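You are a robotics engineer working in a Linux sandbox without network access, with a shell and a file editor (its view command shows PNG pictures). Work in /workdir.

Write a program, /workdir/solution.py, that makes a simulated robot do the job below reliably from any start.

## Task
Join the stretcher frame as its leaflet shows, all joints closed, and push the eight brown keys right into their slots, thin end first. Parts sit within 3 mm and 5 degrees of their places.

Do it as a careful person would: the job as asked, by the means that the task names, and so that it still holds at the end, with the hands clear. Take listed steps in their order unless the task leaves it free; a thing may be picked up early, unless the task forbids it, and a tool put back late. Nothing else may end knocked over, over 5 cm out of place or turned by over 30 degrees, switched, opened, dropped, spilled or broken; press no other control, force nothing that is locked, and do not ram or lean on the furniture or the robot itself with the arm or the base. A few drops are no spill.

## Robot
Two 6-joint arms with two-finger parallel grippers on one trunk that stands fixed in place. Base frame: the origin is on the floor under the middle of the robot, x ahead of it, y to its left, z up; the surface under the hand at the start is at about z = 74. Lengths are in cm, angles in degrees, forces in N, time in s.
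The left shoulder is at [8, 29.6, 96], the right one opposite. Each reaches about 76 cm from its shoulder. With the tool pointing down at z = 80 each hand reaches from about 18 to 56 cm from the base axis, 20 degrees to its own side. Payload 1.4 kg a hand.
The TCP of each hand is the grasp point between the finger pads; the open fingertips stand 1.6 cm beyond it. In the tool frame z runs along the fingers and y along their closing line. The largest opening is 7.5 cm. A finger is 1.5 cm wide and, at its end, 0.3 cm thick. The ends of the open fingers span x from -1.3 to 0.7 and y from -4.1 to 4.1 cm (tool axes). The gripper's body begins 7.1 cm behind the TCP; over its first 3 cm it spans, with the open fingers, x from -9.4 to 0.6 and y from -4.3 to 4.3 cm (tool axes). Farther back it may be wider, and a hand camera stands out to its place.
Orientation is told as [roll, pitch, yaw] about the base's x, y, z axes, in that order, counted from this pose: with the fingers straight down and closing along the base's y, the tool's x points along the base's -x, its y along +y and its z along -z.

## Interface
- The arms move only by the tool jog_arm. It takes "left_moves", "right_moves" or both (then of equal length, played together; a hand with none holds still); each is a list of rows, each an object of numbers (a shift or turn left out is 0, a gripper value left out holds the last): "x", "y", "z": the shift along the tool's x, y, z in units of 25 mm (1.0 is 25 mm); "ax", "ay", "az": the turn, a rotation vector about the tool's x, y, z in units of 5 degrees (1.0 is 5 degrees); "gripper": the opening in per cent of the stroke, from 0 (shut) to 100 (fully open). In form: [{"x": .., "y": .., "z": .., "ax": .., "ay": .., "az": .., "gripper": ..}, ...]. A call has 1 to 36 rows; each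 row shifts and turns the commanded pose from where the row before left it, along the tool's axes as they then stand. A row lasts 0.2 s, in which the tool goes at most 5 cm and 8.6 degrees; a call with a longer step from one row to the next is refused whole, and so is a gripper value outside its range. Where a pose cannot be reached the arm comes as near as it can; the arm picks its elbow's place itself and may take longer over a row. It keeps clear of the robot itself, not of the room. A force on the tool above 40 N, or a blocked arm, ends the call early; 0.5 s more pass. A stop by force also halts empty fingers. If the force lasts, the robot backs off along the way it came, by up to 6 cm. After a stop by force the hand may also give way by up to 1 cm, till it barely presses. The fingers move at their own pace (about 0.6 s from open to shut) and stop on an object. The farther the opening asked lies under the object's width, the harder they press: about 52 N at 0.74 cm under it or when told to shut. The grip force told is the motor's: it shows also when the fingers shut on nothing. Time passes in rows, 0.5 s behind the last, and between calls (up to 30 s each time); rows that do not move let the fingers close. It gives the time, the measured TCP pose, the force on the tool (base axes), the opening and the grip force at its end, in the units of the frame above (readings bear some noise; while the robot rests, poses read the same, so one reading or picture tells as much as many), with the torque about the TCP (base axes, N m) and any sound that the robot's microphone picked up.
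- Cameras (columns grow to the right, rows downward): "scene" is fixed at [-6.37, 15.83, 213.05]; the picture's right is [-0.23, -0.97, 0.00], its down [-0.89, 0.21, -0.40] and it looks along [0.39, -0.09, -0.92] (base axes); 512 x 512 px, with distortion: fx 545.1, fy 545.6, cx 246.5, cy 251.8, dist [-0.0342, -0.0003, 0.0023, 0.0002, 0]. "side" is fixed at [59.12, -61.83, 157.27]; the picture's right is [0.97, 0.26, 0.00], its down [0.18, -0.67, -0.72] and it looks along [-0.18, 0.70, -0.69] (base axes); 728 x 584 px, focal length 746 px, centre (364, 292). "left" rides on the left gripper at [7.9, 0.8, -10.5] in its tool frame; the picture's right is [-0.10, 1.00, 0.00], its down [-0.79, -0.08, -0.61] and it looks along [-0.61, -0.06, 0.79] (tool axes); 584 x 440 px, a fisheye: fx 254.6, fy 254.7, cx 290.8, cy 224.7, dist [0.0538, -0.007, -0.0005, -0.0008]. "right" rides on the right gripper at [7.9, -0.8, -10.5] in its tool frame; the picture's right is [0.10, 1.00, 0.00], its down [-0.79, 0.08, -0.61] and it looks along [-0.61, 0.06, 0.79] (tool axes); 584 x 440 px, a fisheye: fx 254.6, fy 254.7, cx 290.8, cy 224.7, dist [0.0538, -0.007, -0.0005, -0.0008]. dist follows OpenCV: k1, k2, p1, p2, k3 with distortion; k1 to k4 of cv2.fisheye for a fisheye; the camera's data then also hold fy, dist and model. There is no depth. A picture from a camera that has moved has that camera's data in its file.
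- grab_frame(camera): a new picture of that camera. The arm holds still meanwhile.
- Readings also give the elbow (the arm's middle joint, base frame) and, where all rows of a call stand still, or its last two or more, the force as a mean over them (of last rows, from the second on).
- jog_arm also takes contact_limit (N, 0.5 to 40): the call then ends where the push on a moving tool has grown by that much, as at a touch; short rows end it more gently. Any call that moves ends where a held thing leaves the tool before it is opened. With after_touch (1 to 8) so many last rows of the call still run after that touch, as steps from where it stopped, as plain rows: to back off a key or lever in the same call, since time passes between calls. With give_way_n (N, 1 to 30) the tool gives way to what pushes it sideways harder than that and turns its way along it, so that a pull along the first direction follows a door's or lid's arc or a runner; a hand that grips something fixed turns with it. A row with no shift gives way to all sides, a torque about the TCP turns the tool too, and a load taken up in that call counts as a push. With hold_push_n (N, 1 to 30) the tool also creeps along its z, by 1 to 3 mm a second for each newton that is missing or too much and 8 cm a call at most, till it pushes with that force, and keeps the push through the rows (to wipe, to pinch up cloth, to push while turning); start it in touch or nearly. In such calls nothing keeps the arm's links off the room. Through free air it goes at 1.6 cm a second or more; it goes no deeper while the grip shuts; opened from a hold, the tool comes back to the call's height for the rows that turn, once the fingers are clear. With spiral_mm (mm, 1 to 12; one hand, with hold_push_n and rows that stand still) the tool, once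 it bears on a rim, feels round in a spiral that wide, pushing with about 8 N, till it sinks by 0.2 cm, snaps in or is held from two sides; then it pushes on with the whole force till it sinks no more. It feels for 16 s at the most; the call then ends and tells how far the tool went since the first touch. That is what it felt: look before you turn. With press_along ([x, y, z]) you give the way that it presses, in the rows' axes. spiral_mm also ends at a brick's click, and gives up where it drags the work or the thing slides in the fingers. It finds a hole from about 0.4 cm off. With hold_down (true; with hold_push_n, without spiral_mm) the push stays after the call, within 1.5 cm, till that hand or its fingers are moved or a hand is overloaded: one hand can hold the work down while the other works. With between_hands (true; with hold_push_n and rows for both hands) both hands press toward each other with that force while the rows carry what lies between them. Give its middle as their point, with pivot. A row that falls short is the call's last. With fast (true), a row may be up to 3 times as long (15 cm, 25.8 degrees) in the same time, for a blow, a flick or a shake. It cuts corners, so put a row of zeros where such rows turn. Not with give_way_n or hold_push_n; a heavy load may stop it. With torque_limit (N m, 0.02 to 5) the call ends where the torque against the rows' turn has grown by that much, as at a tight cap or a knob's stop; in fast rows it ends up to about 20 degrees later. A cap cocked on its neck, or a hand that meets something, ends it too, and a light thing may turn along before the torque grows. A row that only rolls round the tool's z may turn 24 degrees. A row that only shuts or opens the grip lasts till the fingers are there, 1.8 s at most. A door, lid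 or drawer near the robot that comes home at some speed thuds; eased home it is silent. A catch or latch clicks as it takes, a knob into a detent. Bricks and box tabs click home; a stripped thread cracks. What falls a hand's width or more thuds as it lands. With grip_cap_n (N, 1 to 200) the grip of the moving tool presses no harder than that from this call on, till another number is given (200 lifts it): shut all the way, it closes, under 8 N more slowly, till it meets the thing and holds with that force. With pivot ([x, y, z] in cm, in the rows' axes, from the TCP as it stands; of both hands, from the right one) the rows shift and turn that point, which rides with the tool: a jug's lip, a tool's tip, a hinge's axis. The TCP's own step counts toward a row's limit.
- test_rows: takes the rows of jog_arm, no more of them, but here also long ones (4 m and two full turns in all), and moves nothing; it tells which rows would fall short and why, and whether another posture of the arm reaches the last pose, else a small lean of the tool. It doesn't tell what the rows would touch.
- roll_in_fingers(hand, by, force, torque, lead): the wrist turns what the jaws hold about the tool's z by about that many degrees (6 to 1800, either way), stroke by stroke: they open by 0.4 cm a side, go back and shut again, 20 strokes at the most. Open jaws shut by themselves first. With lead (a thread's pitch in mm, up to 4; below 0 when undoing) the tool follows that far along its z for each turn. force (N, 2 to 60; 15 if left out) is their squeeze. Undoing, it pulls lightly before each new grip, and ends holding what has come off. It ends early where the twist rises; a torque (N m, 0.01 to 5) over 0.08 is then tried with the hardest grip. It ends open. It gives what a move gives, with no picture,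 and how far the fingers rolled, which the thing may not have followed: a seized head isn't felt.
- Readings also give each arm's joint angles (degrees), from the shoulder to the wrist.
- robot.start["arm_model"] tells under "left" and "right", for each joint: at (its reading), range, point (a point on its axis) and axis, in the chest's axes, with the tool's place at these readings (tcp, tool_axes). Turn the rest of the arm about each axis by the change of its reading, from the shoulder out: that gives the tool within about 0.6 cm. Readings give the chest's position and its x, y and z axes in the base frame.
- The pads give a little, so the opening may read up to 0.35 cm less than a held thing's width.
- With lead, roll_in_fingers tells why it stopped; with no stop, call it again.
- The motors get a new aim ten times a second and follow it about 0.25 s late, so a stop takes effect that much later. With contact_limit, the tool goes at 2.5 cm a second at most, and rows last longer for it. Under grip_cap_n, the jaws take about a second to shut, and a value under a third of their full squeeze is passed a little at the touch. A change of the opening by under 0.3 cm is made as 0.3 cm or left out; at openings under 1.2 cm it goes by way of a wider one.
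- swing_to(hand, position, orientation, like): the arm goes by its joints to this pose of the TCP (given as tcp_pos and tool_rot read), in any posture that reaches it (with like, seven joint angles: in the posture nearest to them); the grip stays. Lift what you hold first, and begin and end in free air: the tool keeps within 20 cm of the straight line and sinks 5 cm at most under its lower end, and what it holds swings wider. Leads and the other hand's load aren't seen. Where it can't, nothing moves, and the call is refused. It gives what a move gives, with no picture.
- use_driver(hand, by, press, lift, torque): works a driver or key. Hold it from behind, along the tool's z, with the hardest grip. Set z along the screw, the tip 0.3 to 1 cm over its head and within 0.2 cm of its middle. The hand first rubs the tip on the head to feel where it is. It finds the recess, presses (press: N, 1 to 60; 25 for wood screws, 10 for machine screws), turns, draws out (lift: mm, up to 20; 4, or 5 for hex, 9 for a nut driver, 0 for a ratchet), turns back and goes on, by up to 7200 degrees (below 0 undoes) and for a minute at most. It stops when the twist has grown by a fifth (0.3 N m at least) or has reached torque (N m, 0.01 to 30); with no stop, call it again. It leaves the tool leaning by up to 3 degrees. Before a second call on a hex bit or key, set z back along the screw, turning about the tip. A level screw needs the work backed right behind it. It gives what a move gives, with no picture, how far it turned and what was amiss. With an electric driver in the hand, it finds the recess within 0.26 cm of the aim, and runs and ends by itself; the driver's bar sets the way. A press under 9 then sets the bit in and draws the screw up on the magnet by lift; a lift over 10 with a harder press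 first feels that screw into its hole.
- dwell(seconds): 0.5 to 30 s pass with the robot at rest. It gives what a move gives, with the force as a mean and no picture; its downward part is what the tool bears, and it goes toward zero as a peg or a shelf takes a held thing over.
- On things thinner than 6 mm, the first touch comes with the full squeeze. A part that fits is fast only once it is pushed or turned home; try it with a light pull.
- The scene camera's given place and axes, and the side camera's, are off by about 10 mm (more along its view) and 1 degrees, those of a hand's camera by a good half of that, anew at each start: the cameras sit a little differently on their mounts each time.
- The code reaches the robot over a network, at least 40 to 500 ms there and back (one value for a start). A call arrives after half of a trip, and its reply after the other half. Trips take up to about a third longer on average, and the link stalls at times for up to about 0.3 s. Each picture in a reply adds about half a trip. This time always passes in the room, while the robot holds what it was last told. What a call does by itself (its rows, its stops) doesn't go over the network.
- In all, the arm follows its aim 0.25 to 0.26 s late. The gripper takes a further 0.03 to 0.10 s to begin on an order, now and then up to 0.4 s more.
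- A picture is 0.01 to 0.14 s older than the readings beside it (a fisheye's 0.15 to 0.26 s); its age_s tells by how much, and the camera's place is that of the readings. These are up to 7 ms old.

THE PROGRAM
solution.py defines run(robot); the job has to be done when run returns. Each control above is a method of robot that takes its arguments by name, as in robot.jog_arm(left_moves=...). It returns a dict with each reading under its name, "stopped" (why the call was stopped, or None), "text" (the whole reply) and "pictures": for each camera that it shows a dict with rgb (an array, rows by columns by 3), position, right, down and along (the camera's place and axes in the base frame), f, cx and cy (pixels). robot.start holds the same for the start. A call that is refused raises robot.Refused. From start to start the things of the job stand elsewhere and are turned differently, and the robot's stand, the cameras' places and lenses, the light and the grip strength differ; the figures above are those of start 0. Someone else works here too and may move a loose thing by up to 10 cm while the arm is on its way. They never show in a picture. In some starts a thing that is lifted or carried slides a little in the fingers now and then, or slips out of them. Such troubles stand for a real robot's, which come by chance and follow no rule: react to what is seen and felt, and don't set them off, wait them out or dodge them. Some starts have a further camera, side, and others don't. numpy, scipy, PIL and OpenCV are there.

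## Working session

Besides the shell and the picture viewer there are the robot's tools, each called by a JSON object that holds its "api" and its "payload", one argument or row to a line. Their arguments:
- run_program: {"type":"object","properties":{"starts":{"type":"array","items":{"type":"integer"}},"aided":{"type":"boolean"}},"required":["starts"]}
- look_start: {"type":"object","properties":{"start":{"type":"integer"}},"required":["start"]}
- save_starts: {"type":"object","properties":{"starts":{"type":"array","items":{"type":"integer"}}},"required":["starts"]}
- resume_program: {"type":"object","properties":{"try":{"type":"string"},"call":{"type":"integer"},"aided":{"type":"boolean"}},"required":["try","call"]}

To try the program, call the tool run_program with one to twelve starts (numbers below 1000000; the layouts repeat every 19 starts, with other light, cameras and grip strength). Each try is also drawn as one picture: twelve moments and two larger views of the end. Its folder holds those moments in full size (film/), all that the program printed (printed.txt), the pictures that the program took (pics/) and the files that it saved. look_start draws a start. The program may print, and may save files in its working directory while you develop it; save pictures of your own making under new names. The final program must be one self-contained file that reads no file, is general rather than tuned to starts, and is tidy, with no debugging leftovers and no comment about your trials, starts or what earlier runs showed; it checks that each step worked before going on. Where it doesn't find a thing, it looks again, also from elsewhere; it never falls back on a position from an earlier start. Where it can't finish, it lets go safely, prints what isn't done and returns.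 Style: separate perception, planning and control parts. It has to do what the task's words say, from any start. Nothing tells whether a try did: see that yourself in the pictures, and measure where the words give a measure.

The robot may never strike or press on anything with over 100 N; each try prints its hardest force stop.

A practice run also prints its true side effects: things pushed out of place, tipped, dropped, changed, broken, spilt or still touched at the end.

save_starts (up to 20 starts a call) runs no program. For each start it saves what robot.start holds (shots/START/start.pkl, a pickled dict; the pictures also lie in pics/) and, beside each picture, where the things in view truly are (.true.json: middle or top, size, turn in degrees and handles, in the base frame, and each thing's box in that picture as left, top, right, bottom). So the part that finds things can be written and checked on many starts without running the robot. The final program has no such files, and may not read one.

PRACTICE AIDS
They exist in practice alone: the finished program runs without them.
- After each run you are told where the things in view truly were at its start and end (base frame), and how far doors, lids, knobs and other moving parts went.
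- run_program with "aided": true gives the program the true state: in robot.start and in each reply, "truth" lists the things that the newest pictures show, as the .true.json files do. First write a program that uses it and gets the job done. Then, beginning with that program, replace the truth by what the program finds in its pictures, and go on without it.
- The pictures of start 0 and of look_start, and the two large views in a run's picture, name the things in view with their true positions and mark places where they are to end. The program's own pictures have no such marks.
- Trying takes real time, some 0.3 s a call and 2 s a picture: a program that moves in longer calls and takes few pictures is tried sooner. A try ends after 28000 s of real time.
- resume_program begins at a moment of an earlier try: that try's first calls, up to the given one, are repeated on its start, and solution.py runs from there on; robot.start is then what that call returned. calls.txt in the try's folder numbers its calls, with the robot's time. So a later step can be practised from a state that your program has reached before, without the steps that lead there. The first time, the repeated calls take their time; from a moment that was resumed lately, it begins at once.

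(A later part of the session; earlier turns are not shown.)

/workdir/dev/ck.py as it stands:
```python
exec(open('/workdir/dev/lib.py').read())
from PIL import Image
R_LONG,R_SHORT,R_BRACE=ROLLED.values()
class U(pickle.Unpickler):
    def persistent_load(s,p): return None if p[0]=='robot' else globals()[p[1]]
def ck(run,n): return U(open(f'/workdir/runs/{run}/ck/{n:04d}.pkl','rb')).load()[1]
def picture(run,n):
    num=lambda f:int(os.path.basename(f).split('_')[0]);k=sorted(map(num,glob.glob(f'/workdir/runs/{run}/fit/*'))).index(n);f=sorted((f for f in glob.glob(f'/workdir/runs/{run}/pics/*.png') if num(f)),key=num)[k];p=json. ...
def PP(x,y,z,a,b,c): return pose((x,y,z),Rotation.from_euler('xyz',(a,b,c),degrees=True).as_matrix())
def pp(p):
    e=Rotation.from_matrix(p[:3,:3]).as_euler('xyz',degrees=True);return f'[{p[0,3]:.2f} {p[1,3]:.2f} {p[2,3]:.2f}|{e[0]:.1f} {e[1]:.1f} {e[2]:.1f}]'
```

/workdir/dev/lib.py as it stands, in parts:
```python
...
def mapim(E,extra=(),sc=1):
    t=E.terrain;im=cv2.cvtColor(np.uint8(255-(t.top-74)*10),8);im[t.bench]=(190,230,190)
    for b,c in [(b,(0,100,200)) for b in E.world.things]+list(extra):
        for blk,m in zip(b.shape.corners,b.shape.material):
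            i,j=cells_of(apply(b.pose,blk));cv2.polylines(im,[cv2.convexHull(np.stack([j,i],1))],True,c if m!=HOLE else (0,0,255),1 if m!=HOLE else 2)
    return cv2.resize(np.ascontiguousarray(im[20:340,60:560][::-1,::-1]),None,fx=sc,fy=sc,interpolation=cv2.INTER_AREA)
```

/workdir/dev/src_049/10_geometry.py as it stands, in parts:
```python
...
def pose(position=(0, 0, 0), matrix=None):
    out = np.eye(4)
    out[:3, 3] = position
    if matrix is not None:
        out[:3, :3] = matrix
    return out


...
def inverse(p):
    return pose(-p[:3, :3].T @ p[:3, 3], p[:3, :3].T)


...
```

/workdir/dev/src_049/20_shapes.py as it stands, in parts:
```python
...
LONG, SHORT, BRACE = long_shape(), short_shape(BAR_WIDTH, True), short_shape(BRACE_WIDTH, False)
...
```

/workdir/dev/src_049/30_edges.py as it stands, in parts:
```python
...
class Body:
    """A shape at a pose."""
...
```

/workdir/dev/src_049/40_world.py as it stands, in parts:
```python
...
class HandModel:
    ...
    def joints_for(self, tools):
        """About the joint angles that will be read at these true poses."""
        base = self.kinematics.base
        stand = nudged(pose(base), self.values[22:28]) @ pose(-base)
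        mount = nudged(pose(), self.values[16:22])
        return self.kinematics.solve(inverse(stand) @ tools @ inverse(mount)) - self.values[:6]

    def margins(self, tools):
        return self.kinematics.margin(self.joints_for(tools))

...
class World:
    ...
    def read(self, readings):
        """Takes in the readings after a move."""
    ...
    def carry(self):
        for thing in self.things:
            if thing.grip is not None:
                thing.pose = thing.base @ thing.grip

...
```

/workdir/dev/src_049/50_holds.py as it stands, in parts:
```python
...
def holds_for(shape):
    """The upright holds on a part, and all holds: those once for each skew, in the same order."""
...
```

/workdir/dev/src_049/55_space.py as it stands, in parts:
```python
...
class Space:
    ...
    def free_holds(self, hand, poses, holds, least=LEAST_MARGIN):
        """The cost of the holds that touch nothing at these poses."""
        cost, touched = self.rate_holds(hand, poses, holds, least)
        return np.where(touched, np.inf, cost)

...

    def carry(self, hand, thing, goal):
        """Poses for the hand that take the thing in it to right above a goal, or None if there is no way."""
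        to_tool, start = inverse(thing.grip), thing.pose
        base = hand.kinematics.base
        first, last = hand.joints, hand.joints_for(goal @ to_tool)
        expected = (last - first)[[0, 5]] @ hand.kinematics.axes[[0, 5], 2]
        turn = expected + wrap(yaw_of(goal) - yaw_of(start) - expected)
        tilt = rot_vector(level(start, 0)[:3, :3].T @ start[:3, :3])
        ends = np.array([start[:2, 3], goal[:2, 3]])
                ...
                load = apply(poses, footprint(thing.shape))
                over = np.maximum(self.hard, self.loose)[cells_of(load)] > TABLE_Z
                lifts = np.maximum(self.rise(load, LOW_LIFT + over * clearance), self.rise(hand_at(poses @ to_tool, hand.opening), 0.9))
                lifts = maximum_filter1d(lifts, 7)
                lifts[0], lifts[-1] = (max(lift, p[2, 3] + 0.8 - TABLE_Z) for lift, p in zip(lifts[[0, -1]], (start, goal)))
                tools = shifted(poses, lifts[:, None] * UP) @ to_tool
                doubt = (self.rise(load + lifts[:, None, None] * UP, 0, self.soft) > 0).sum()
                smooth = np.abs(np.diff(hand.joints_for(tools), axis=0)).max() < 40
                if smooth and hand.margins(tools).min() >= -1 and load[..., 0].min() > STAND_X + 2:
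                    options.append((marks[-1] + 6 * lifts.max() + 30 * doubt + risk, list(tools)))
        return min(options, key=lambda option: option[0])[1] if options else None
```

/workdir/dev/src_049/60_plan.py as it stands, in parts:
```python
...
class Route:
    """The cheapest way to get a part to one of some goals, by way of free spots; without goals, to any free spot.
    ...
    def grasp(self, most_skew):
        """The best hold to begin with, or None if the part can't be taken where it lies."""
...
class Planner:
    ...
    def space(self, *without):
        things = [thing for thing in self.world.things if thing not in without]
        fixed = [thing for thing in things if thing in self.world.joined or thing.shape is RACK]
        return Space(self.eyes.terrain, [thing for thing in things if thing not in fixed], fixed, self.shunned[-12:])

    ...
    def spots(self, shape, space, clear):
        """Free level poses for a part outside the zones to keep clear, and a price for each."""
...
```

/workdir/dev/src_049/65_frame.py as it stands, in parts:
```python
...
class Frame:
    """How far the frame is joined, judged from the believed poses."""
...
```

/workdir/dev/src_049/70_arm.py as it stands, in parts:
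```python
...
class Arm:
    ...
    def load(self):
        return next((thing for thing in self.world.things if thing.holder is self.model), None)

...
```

```bash
cd /workdir && cat > /tmp/t.py <<'E'
exec(open('/workdir/dev/ck.py').read())
J=ck('054_start5086',81);W=J.world;P=J.planner
print('site',pp(P.site),P.wait)
S=Frame(W).stamped
r=Route(P,S,[[P.site]])
print('onward',r.onward.min(1),'to_go',np.sort(r.to_go)[:8])
for k in np.argsort(r.to_go)[:6]: print(pp(r.spots[k]),r.to_go[k])
g=r.grasp(23);print(g.name,g.cost,g.blockers,pp(g.hold.tool))
up,_=holds_for(LONG)
for n,h in W.hands.items():
    print(n,'final',np.sort(r.goal_space.free_holds(h,P.site,up))[:4])
    print(n,'here',np.sort(r.space.free_holds(h,S.pose,up))[:4], 'spot',np.sort(r.space.free_holds(h,r.spots[np.argmin(r.to_go)],up))[:4])
    c=r.goal_space.free_holds(h,P.site,up);k=c.argmin();print(pp(up.tools[k]))
    c=r.space.free_holds(h,S.pose,up)+r.goal_space.free_holds(h,P.site,up);k=c.argmin();print(c[k],pp(up.tools[k]))
class E: terrain=J.eyes.terrain;world=W
cv2.imwrite('/workdir/pics/m.png',mapim(E,[(Body(LONG,P.site),(255,0,0))],2))
E
python3 /tmp/t.py
```

```text
site [56.25 6.00 75.70|0.0 0.0 90.0] 22.400000000000002
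onward [ 1.71 12.01] to_go [10.25 10.25 10.49 10.51 10.59 10.62 11.   11.06]
[42.25 21.33 75.70|0.0 0.0 90.0] 10.246512225122704
[42.25 21.33 75.70|0.0 0.0 -90.0] 10.246512225122704
[56.25 18.27 75.70|0.0 0.0 180.0] 10.49230235939128
[56.25 15.20 75.70|0.0 0.0 180.0] 10.511675461782135
[56.25 9.07 75.70|0.0 0.0 90.0] 10.593540240895708
[45.05 21.33 75.70|0.0 0.0 -90.0] 10.62046501923817
left 2.664506764546327 [] [3.74 0.00 0.67|180.0 -24.0 180.0]
left final [1.71 1.78 2.27 2.58]
left here [0.   0.   0.16 0.16] spot [0.   0.   0.16 0.16]
[5.24 0.00 0.67|180.0 -24.0 180.0]
2.664506764546327 [3.74 0.00 0.67|180.0 -24.0 180.0]
right final [inf inf inf inf]
right here [1.78 2.36  inf  inf] spot [1.76 2.29  inf  inf]
[0.10 0.00 0.60|180.0 0.0 180.0]
inf [0.10 0.00 0.60|180.0 0.0 180.0]
```

View /workdir/pics/m.png

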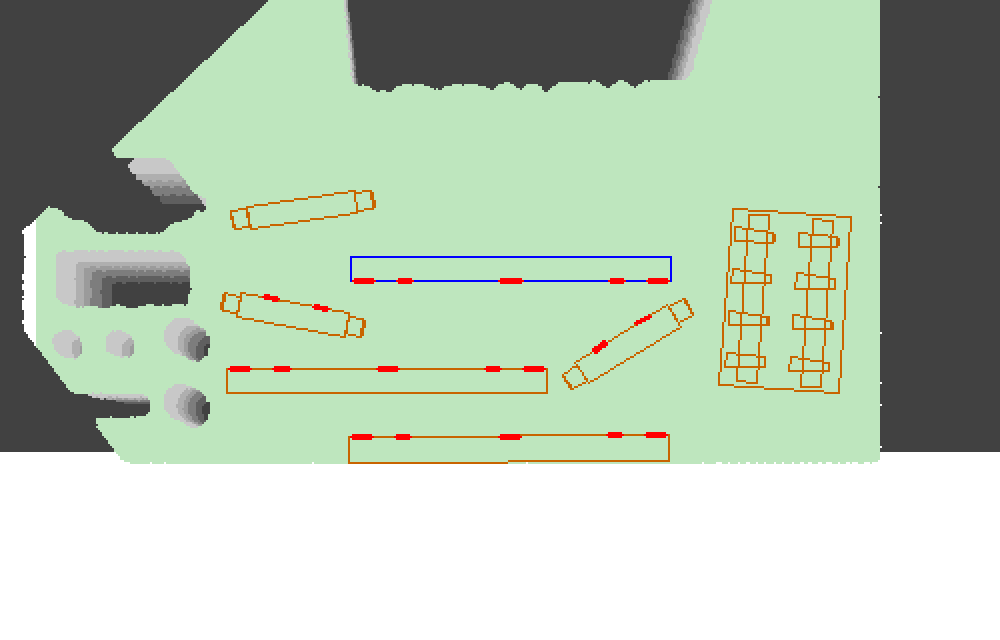

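```bash
cd /workdir && cat src/40_world.py | sed -n 1,110p; cat >> /tmp/t.py <<'E'
h=W.hands['left'];print(h.kinematics.range.T)
for k in np.argsort(r.space.free_holds(h,S.pose,up)+r.goal_space.free_holds(h,P.site,up))[:8]:
    t=up.tools[k];print(pp(t),h.joints_for(S.pose@t),h.joints_for(P.site@t))
    h.joints=h.joints_for(S.pose@t);S.grip=inverse(t);t0=time.time();print(r.space.carry(h,S,P.site) is not None,time.time()-t0)
E
python3 /tmp/t.py | tail -18
```

```text
# ======================================================================================
# Perception: one Kalman filter over the arms' errors, the fixed camera and the parts
# ======================================================================================


class Thing(Body):
    """A part that the filter follows. While it rides in a hand (holder) or in a bar (host), grip is its pose there."""

    def __init__(self, shape, state):
        super().__init__(shape, None)
        self.state = state
        self.lost = True
        self.holder = self.host = self.grip = None
        self.facing = 0.0       # evidence that its holes face the way that its pose says
        self.narrow = 0.0       # evidence that it is the brace
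        self.stamp = 0.0        # evidence that it bears the stamp
        self.tumbled = False    # it may have rolled over since it was last in a hand
        self.driven = False     # it is a key that the jaws have felt to be home

    @property
    def base(self):
        """The frame that it rides in, if any."""
        return self.holder.tool if self.holder else self.host.pose if self.host else None

    @property
    def gripped_axis(self):
        """Which of its level axes lies along the fingers' closing line."""
        return np.abs(self.grip[1, :2]).argmax()


class HandModel:
    """Where a tool truly is, as a linear function of unknown joint offsets, sag, play and mounting errors."""

    SPREAD = np.concatenate([[0.8, 0.8, 0.8, 1.6, 1.6, 1.6],      # joint offsets
                             [0.05, 0.06, 0.3, 0.3],              # sag under gravity
                             [0.04] * 6,                          # play
                             [0.15, 0.15, 0.15, 0.3, 0.3, 0.3],   # tool
                             [1.0, 1.0, 0.3, 0.2, 0.2, 0.9],      # arm's base
                             [0.06, 0.06],                        # link lengths
                             [0.05, 0.05, 0.04, 0.1, 0.1, 0.1]])  # what changes from place to place

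    def __init__(self, kinematics):
        self.kinematics = kinematics
        self.values = np.zeros(len(self.SPREAD))
        self.values[10:16] = -0.06
        self.play = np.zeros(6)
        self.joints = self.reading = self.state = None
        self.mount = self.lens = None
        self.opening = 7.5

    def follow(self, joints):
        """Notes on which side of its play each joint lies."""
        if self.joints is not None:
            self.play = np.clip(self.play + (joints - self.joints) / 0.1, -1, 1)
        self.joints = joints

    def effects(self, reading, joints):
        _, axes, points = self.kinematics.forward(joints)
        tcp, matrix = reading[:3, 3], reading[:3, :3]
        turns = np.vstack([np.radians(np.cross(axes, tcp - points).T), axes.T])
        loads = (((points[1] + points[2]) / 2, 1.3, 1), ((points[2] + points[3]) / 2, 1.0, 2),
                 (points[4], 0.6, 3), (apply(reading, (-4, 0, -10)), 1.0, 5))
        torque = [sum(mass * axes[j] @ np.cross(centre - points[j], -0.0981 * UP)
                      for centre, mass, last in loads if j <= last) for j in range(1, 5)]
        links = np.vstack([unit(np.diff(points[1:4], axis=0)).T, np.zeros((3, 2))])
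        return np.hstack([turns, turns[:, 1:5] * torque, turns * self.play, both(matrix),
                          lever(tcp - points[0]), links, np.eye(6)])

    @property
    def tool(self):
        return nudged(self.reading, self.effects(self.reading, self.joints) @ self.values)

    def tool_at(self, joints):
        reading = self.kinematics.forward(joints)[0]
        return nudged(reading, self.effects(reading, joints) @ self.values)

    def reading_for(self, tool):
        """The reading at which the tool will truly have this pose."""
        reading = tool
        for _ in range(3):
            joints = self.kinematics.solve(reading)
            joints[2] = max(joints[2], 20.0)
            reading = nudged(tool, -self.effects(reading, joints) @ self.values)
        return reading

    def joints_for(self, tools):
        """About the joint angles that will be read at these true poses."""
        base = self.kinematics.base
        stand = nudged(pose(base), self.values[22:28]) @ pose(-base)
        mount = nudged(pose(), self.values[16:22])
        return self.kinematics.solve(inverse(stand) @ tools @ inverse(mount)) - self.values[:6]

    def margins(self, tools):
        return self.kinematics.margin(self.joints_for(tools))

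    def bulk(self):
        """Rough shapes of the whole arm, to know what it hides from other cameras."""
        _, _, points = self.kinematics.forward(self.joints)
        tool = self.tool
        bodies = [Body(gripper_shape(round(self.opening, 1), 0.3), tool, traced=False),
                  Body(WRIST_SHAPE, tool, traced=False)]
        for a, b in zip(points[1:3], points[2:4]):
            x = unit(b - a)
            y = unit(np.cross(UP, x))
            bodies.append(Body(LINK_SHAPE, pose((a + b) / 2, np.stack([x, y, np.cross(x, y)], 1)), traced=False))
        return bodies


WRIST_SHAPE = Shape([(box(-11, 2, -6, 6, -28, -12) + box(0, 10, -2.5, 2.5, -16, -8.5), UNKNOWN)], 5.0)
LINK_SHAPE = Shape([(box(-17, 17, -4.5, 4.5, -5, 5), UNKNOWN)], 5.0)
[[-148.  -88.    2.  -88.    2. -118.]
 [ 173.  118.  175.   88.  178.  118.]]
[3.74 0.00 0.67|180.0 -24.0 180.0] [ 31.74  57.13  79.88  59.29 110.2  -57.92] [10.49 73.37 46.59 58.87 66.17 99.5 ]
False 0.14950275421142578
[5.24 0.00 0.67|180.0 -24.0 180.0] [ 33.38  58.97  76.16  61.75 109.81 -56.23] [ 8.86 72.73 47.89 58.93 66.07 97.72]
False 0.14332842826843262
[0.74 0.00 0.67|180.0 -24.0 180.0] [ 28.28  53.89  86.43  54.71 110.97 -61.53] [ 13.69  75.3   42.68  59.44  66.44 102.99]
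False 0.13756823539733887
[0.43 0.00 0.67|180.0 -12.0 180.0] [ 24.16  46.93  94.58  46.56 100.95 -67.31] [ 17.12  80.96  26.63  72.31  78.2  105.56]
False 0.13809442520141602
[-0.56 0.00 0.75|180.0 24.0 180.0] [  8.04  37.28 108.1   33.94  66.37 -82.93] [ 27.9   85.92 -35.64  95.38 110.53 118.22]
False 0.15367364883422852
[1.00 0.00 1.72|180.0 -35.0 180.0] [ 31.3   60.34  77.26  65.53 119.29 -55.51] [ 10.93  73.65  49.02  53.16  55.48 101.3 ]
False 0.13497591018676758
[-0.84 0.00 0.71|180.0 35.0 180.0] [  2.78  38.29 108.87  33.65  55.17 -88.21] [ 30.81  87.19 -56.48 102.04 118.91 124.14]
False 0.1374356746673584
[0.10 0.00 0.60|180.0 0.0 180.0] [ 19.28  41.83 100.92  40.3   90.06 -72.6 ] [ 20.76  85.91   2.46  83.59  89.6  108.87]
False 0.1408214569091797
```

```bash
cd /workdir && cat > /tmp/t2.py <<'E'
exec(open('/workdir/dev/ck.py').read())
import inspect,textwrap
J=ck('054_start5086',81);W=J.world;P=J.planner
S=Frame(W).stamped
r=Route(P,S,[[P.site]]);h=W.hands['left'];g=r.grasp(23);t=g.hold.tool
h.joints=h.joints_for(S.pose@t);S.grip=inverse(t)
src=open('/workdir/src/55_space.py').read();src=textwrap.dedent(src[src.index('    def carry'):])
src=src.replace("            if smooth and hand","            m=hand.margins(tools);print(via,risk,share,smooth,'%.1f at %d/%d'%(m.min(),m.argmin(),len(m)),hand.joints_for(tools)[m.argmin()],'%.1f'%load[...,0].min(),'%.1f'%lifts[m.argmin()]) if risk==41 else 0\n            if smooth and hand")
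exec(src);carry(r.space,h,S,P.site)
E
python3 /tmp/t2.py; grep -n "def margin" -A12 src/15_kinematics.py
```

```text
[49.25 13.71] 41 0 True -53.6 at 18/35 [ 14.58  85.43 -69.24 106.77  82.06  16.24] 28.3 6.7
[35.99 12.02] 41 0 True -20.9 at 13/43 [ 24.97  84.45  12.81 108.92  89.53  -1.03] 16.2 6.7
[35.99 12.02] 41 1 True -16.5 at 14/43 [ 30.95  80.1   22.77 104.46  90.75  -3.84] 15.9 6.7
[35.99 18.02] 41 0 True -15.9 at 24/42 [  9.75  84.24  13.29 103.87  74.49  36.43] 16.0 6.7
[35.99 18.02] 41 1 True -1.9 at 13/42 [20.02 65.67 51.82 89.91 88.91  0.44] 16.0 6.7
[35.99 24.02] 41 0 True -15.0 at 27/44 [  5.25  84.21  13.36 102.98  73.44  39.82] 16.2 6.7
[35.99 24.02] 41 1 True 2.8 at 43/44 [10.47 69.09 43.69 66.05 66.17 99.48] 15.9 6.7
[35.99 30.02] 41 0 True -15.3 at 32/50 [  1.64  84.23  13.53 103.32  73.87  38.57] 16.1 6.7
[35.99 30.02] 41 1 True 4.1 at 49/50 [10.49 72.04 46.24 60.55 66.17 99.5 ] 15.9 3.0
[35.99 36.02] 41 0 True -17.3 at 35/56 [ -2.62  84.34  13.65 105.27  76.62  30.52] 16.1 6.7
[35.99 36.02] 41 1 True 0.3 at 22/56 [-11.27  58.89  60.9   87.71  90.06  -1.52] 15.9 8.5
[41.99 12.02] 41 0 True -31.0 at 21/38 [ 14.98  84.8  -24.01 104.77  76.5   30.46] 21.9 6.7
[41.99 12.02] 41 1 True -32.4 at 14/38 [ 24.85  84.97 -26.73 108.38  88.75   0.72] 21.9 6.7
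[41.99 18.02] 41 0 True -27.8 at 19/36 [  9.51  84.73 -17.67 104.64  76.2   31.4 ] 21.9 6.7
[41.99 18.02] 41 1 True -23.3 at 10/36 [ 18.82  84.77  -8.67 108.6   91.    -4.21] 21.9 6.7
[41.99 24.02] 41 0 True -26.3 at 21/39 [  4.96  84.7  -14.54 104.64  76.18  31.57] 22.0 6.7
[41.99 24.02] 41 1 True -20.8 at 11/39 [  9.15  84.67   2.65 108.77  90.08  -1.98] 22.0 6.7
[41.99 30.02] 41 0 True -25.8 at 26/46 [  0.82  84.74 -13.61 105.5   77.65  27.64] 21.9 6.7
[41.99 30.02] 41 1 True -20.8 at 16/46 [ -0.15  84.64   6.7  108.83  90.09  -1.82] 22.0 6.7
[41.99 36.02] 41 0 True -26.4 at 31/53 [ -3.3   84.8  -14.84 106.19  79.09  23.96] 21.9 6.7
[41.99 36.02] 41 1 True -22.8 at 21/53 [ -9.8   82.73   1.31 110.75  89.75  -0.86] 21.9 8.5
[47.99 12.02] 41 0 True -50.7 at 19/36 [ 16.13  85.35 -63.37 106.48  81.01  18.73] 27.3 6.7
[47.99 12.02] 41 1 True -54.2 at 15/36 [ 23.04  85.46 -70.39 107.91  90.53  -3.21] 27.9 6.7
[47.99 18.02] 41 0 True -46.1 at 18/36 [ 10.    85.26 -54.12 106.34  80.4   20.36] 27.3 6.7
[47.99 18.02] 41 1 True -46.3 at 13/36 [ 15.58  85.33 -54.53 108.08  90.13  -2.21] 27.9 6.7
[47.99 24.02] 41 0 True -43.7 at 19/39 [  4.98  85.24 -49.37 106.64  81.13  18.67] 27.3 6.7
[47.99 24.02] 41 1 True -41.2 at 14/39 [  6.82  85.25 -44.34 108.17  88.85   0.82] 27.9 6.7
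[47.99 30.02] 41 0 True -43.0 at 23/45 [  0.31  85.25 -47.91 106.92  81.95  16.78] 27.3 6.7
[47.99 30.02] 41 1 True -39.5 at 17/45 [ -0.18  85.24 -41.08 108.23  90.09  -1.81] 28.0 6.7
[47.99 36.02] 41 0 True -43.8 at 27/53 [ -4.47  85.31 -49.56 107.61  84.72  10.38] 27.3 6.7
[47.99 36.02] 41 1 True -41.9 at 22/53 [ -8.8   83.51 -45.71 109.97  89.38  -0.04] 27.9 8.5
55:    def margin(self, joints):
56-        """Degrees left to the nearest joint limit. A nearly straight arm sways, so the elbow has a limit of its own."""
57-        room = np.minimum(joints - self.range[:, 0], self.range[:, 1] - joints)
58-        room[..., 2] = np.minimum((joints[..., 2] - 38.0) / 2, self.range[2, 1] - joints[..., 2])
59-        return room.min(-1)
60-
61-
```

```bash
cd /workdir && grep -n "class Setback" -B2 -A10 src/*.py | cut -d- -f3- | head -30; grep -n "^import\|^from" src/10_geometry.py; grep -n "def yaw_of" -A4 src/10_geometry.py; grep -n "def wrap" -A3 src/10_geometry.py; cat dev/sub.py; sed -n 110,330p src/40_world.py
```

```text
src/10_geometry.py:19:class Setback(Exception):
    """A step did not go as meant; the job looks again and plans anew."""


class GiveUp(Exception):
    """The job can't be finished."""


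# ======================================================================================
# Geometry
# ======================================================================================
6:import contextlib
7:import functools
8:import itertools
9:from collections import Counter, namedtuple
11:import cv2
12:import numpy as np
13:from scipy.ndimage import maximum_filter1d
14:from scipy.spatial.transform import Rotation
89:def yaw_of(p):
90-    return np.degrees(np.arctan2(p[1, 0], p[0, 0]))
91-
92-
93-def level(p, z):
98:def wrap(angle, period=360.0):
99-    return (angle + period / 2) % period - period / 2
100-
101-
def sub(p,a,b,n=1):
    import glob
    p=glob.glob('/workdir/src/'+p+'*')[0];s=open(p).read();assert s.count(a)>=1,('MISSING',a);assert n!=1 or s.count(a)==1,('MANY',a);open(p,'w').write(s.replace(a,b))
def between(p,a,b,new):
    import glob
    p=glob.glob('/workdir/src/'+p+'*')[0];s=open(p).read();i=s.index(a);j=s.index(b,i) if b else len(s);open(p,'w').write(s[:i]+new+s[j:])
LINK_SHAPE = Shape([(box(-17, 17, -4.5, 4.5, -5, 5), UNKNOWN)], 5.0)


class World:
    """What is believed about the arms and the parts, with one joint covariance."""

    def __init__(self, start):
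        self.covariance = np.zeros((0, 0))
        chest = pose(start["chest position"], Rotation.from_matrix(np.array(start["chest axes"]).T).as_matrix())
        self.hands = {name: HandModel(Kinematics(start["arm_model"][name], chest)) for name in HANDS}
        for hand in self.hands.values():
            hand.state = self.extend(spread_of(*hand.SPREAD))
        self.scene_pose = View(start["pictures"]["scene"]).pose
        self.scene_state = self.extend(spread_of(0.8, 0.8, 1.3, 0.7, 0.7, 0.7))
        self.all = [Thing(shape, self.extend(np.zeros((6, 6))))
                    for shape in [RACK] + [LONG] * 2 + [SHORT] * 3 + [KEY] * 8]
        self.rack, self.longs, self.pieces, self.keys = self.all[0], self.all[1:3], self.all[3:6], self.all[6:]
        self.joined = []        # the parts that are in the frame
        self.read(start)
        for name in HANDS:
            self.calibrate_mount(name, start["pictures"][name])

    @property
    def things(self):
        return [thing for thing in self.all if not thing.lost and not (thing.host and thing.host.lost)]

    def extend(self, block):
        old, new = len(self.covariance), len(block)
        self.covariance = np.pad(self.covariance, (0, new))
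        self.covariance[old:, old:] = block
        return slice(old, old + new)

    def read(self, readings):
        """Takes in the readings after a move."""
        for name, hand in self.hands.items():
            turn = Rotation.from_euler("xyz", readings[name + "_tool_rot"], degrees=True).as_matrix()
            reading = pose(readings[name + "_tcp_pos"], turn @ TOOL_DOWN)
            if hand.reading is not None:
                step = difference(reading, hand.reading)
                kept = np.exp(-norm(step[:3]) / 8 - norm(step[3:]) / 25)
                local = slice(hand.state.stop - 6, hand.state.stop)
                hand.values[-6:] *= kept
                self.covariance[local] *= kept
                self.covariance[:, local] *= kept
                self.covariance[local, local] += (1 - kept ** 2) * spread_of(*hand.SPREAD[-6:])
            joints = hand.kinematics.solve(reading)
            if joints[2] < 22:
                joints = np.array(readings[name + "_joint angles"])[hand.kinematics.used]
            hand.reading, hand.opening = reading, readings[name + "_grip_width"]
            hand.follow(joints)
        self.carry()

    def carry(self):
        for thing in self.things:
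            if thing.grip is not None:
                thing.pose = thing.base @ thing.grip

    def shift(self, things, step):
        for thing in things:
            thing.pose = shifted(thing.pose, step)
        self.carry()

    def through_hand(self, hand, point):
        """How the state moves a frame that rides on a tool."""
        rows = np.zeros((6, len(self.covariance)))
        rows[:, hand.state] = lever(point - hand.tool[:3, 3]) @ hand.effects(hand.reading, hand.joints)
        return rows

    def through_base(self, thing):
        """How the state moves a thing by moving what it rides in."""
        if thing.holder:
            return self.through_hand(thing.holder, thing.pose[:3, 3])
        return lever(thing.pose[:3, 3] - thing.host.pose[:3, 3]) @ self.dependence(thing.host)

    def dependence(self, thing):
        """How the state moves a thing."""
        if thing.grip is None:
            return np.eye(len(self.covariance))[thing.state]
        rows = self.through_base(thing)
        rows[:, thing.state] = both(thing.base[:3, :3])
        return rows

    def deviation(self, thing):
        rows = self.dependence(thing)
        return np.sqrt(np.diag(rows @ self.covariance @ rows.T))

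    def restate(self, thing, rows):
        change = np.eye(len(self.covariance))
        change[thing.state] = rows
        self.covariance = change @ self.covariance @ change.T

    def attach(self, thing, hand=None, bar=None):
        """From now on the thing moves with the hand, or with the bar."""
        rows = self.dependence(thing)
        thing.holder, thing.host = hand, bar
        self.restate(thing, both(thing.base[:3, :3].T) @ (rows - self.through_base(thing)))
        thing.grip = inverse(thing.base) @ thing.pose

    def seat(self, thing, spread):
        """The pads have closed on a thing: they centre it between them and turn it parallel to them."""
        grip, axis = thing.grip, thing.gripped_axis
        middle = apply(grip, apply(inverse(grip), (0, 0, 1)) * np.eye(3)[1 - axis])
        turn = np.degrees(np.cross(grip[:3, axis], (0, np.sign(grip[1, axis]), 0)))
        thing.grip = pose(middle * (1, 0, 1), rot(turn)) @ pose(-middle) @ grip
        self.carry()
        self.loosen([thing], spread + np.abs(np.r_[middle * (0, 0.3, 0), 0.3 * turn]), thing.holder.tool)

    def detach(self, thing):
        self.restate(thing, self.dependence(thing))
        thing.holder = thing.host = thing.grip = None

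    def lose(self, thing):
        thing.tumbled |= thing.holder is not None and thing.shape is not KEY
        self.detach(thing)
        thing.lost = True

    def tie(self, key, bar, where, spread):
        """A key is known to have this pose by its place in a bar."""
        self.put(key, where, np.zeros(6))
        key.host, key.grip = bar, inverse(bar.pose) @ where
        self.loosen([key], spread, where)

    def loosen(self, things, spread, frame=None):
        """The things may have moved together by this spread, told in a frame (else about their middle)."""
        if frame is None:
            frame = pose(np.mean([t.pose[:3, 3] for t in things], 0))
        effect = np.zeros((len(self.covariance), 6))
        for thing in things:
            axes = np.eye(3) if thing.grip is None else thing.base[:3, :3].T
            effect[thing.state] = both(axes) @ lever(thing.pose[:3, 3] - frame[:3, 3]) @ both(frame[:3, :3])
        self.covariance += effect @ spread_of(*spread) @ effect.T

    def put(self, thing, where, spread):
        """Forgets what was known of a loose thing's pose and takes this one."""
        self.covariance[thing.state] = self.covariance[:, thing.state] = 0
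        self.covariance[thing.state, thing.state] = spread_of(*spread)
        thing.holder = thing.host = thing.grip = None
        thing.pose, thing.lost, thing.driven = where, False, False
        self.carry()

    def correct(self, step):
        for hand in self.hands.values():
            hand.values += step[hand.state]
        self.scene_pose = nudged(self.scene_pose, step[self.scene_state])
        for thing in self.things:
            if thing.grip is None:
                thing.pose = nudged(thing.pose, step[thing.state])
            else:
                thing.grip = nudged(thing.grip, step[thing.state])
        self.carry()

    def measure(self, rows, surprise, spread):
        """Takes in a direct measurement: rows times the state's error is surprise."""
        gain = self.covariance @ rows.T @ np.linalg.inv(rows @ self.covariance @ rows.T + spread_of(*spread))
        self.covariance = self.covariance - gain @ rows @ self.covariance
        self.correct(gain @ surprise)

    def rest(self, things, height):
        """These things lie level at this height."""
        for thing in things:
            surprise = difference(level(thing.pose, height), thing.pose)[2:5]
            self.measure(self.dependence(thing)[2:5], surprise, (0.005, 0.05, 0.05))

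    def calibrate_mount(self, name, picture):
        """Finds how the hand's camera sits on the tool from the outline of the fingers."""
        hand, view = self.hands[name], View(picture)
        fingers = Body(gripper_shape(round(hand.opening, 1)), inverse(view.pose) @ hand.reading, rides=True)
        fit(view, [fingers], [fingers], spread_of(0.5, 0.5, 0.7, 0.3, 0.3, 0.3), (25, 15, 8, 4, 2, 2))
        hand.mount, hand.lens = inverse(fingers.pose), view

    def view_of(self, camera, picture):
        """The picture as a view, with the bodies that hide things from it."""
        view = View(picture)
        view.hand, view.colours = self.hands.get(camera), Colours(view)
        view.covers = [body for name, hand in self.hands.items() if name != camera for body in hand.bulk()]
        if view.hand:
            fingers = gripper_shape(round(view.hand.opening, 1), 0.05)
            view.covers.append(Body(fingers, inverse(view.hand.mount), rides=True, traced=False))
        self.update(view)
        return view

    def update(self, view):
        """Gives a view its camera's pose, how the state moves that, and the bodies, all as now believed."""
        self.carry()
        if view.hand:
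            view.pose = view.hand.tool @ view.hand.mount
            view.rows = self.through_hand(view.hand, view.pose[:3, 3])
        else:
            view.pose, view.rows = self.scene_pose, np.eye(len(self.covariance))[self.scene_state]
        view.bodies = self.things + view.covers

    def first_guess(self, view):
        """The camera's pose, searched for widely if it is only roughly known against the things."""
        loose = [thing for thing in self.things if not (thing.host or thing).holder]
        pivot = view.hand.tool[:3, 3] if view.hand else view.pose[:3, 3]
        sways = []
        for thing in loose:
            rows = (lever(pivot - view.pose[:3, 3]) @ view.rows
                    - lever(pivot - thing.pose[:3, 3]) @ self.dependence(thing))
            sways.append(np.sqrt(np.diag(rows @ self.covariance @ rows.T)))
        sway = np.min(sways, 0) if sways else np.zeros(6)
        if not view.hand or sway.max() < 0.5:
            return view.pose
        return inverse(align(view, view.bodies, loose, 1.3 * sway, pivot)) @ view.pose

    def observe(self, view, things, wary=True):
        """Takes in what a view shows of these things. Gives those that should show but don't fit."""
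        self.update(view)
        believed = {thing: thing.pose for thing in [view] + self.things}
        guess = view.pose = self.first_guess(view)
        for thing in self.things:
            thing.traced = thing in things
        counts = np.bincount(Outline(view, view.bodies).body, minlength=len(view.bodies)) if things else ()
        seen = [thing for thing, count in zip(self.things, counts) if count >= 6]
        misfits, eased = [], []
        while seen:
            for thing in self.things:
                thing.traced = thing in seen
            view.pose, free = guess, [view] + seen
            rows = np.vstack([view.rows] + [self.dependence(thing) for thing in seen])
            noise = np.array((0.012, 0.012, 0.008, 0.08, 0.08, 0.08)) * (1 if view.hand else 4)
```

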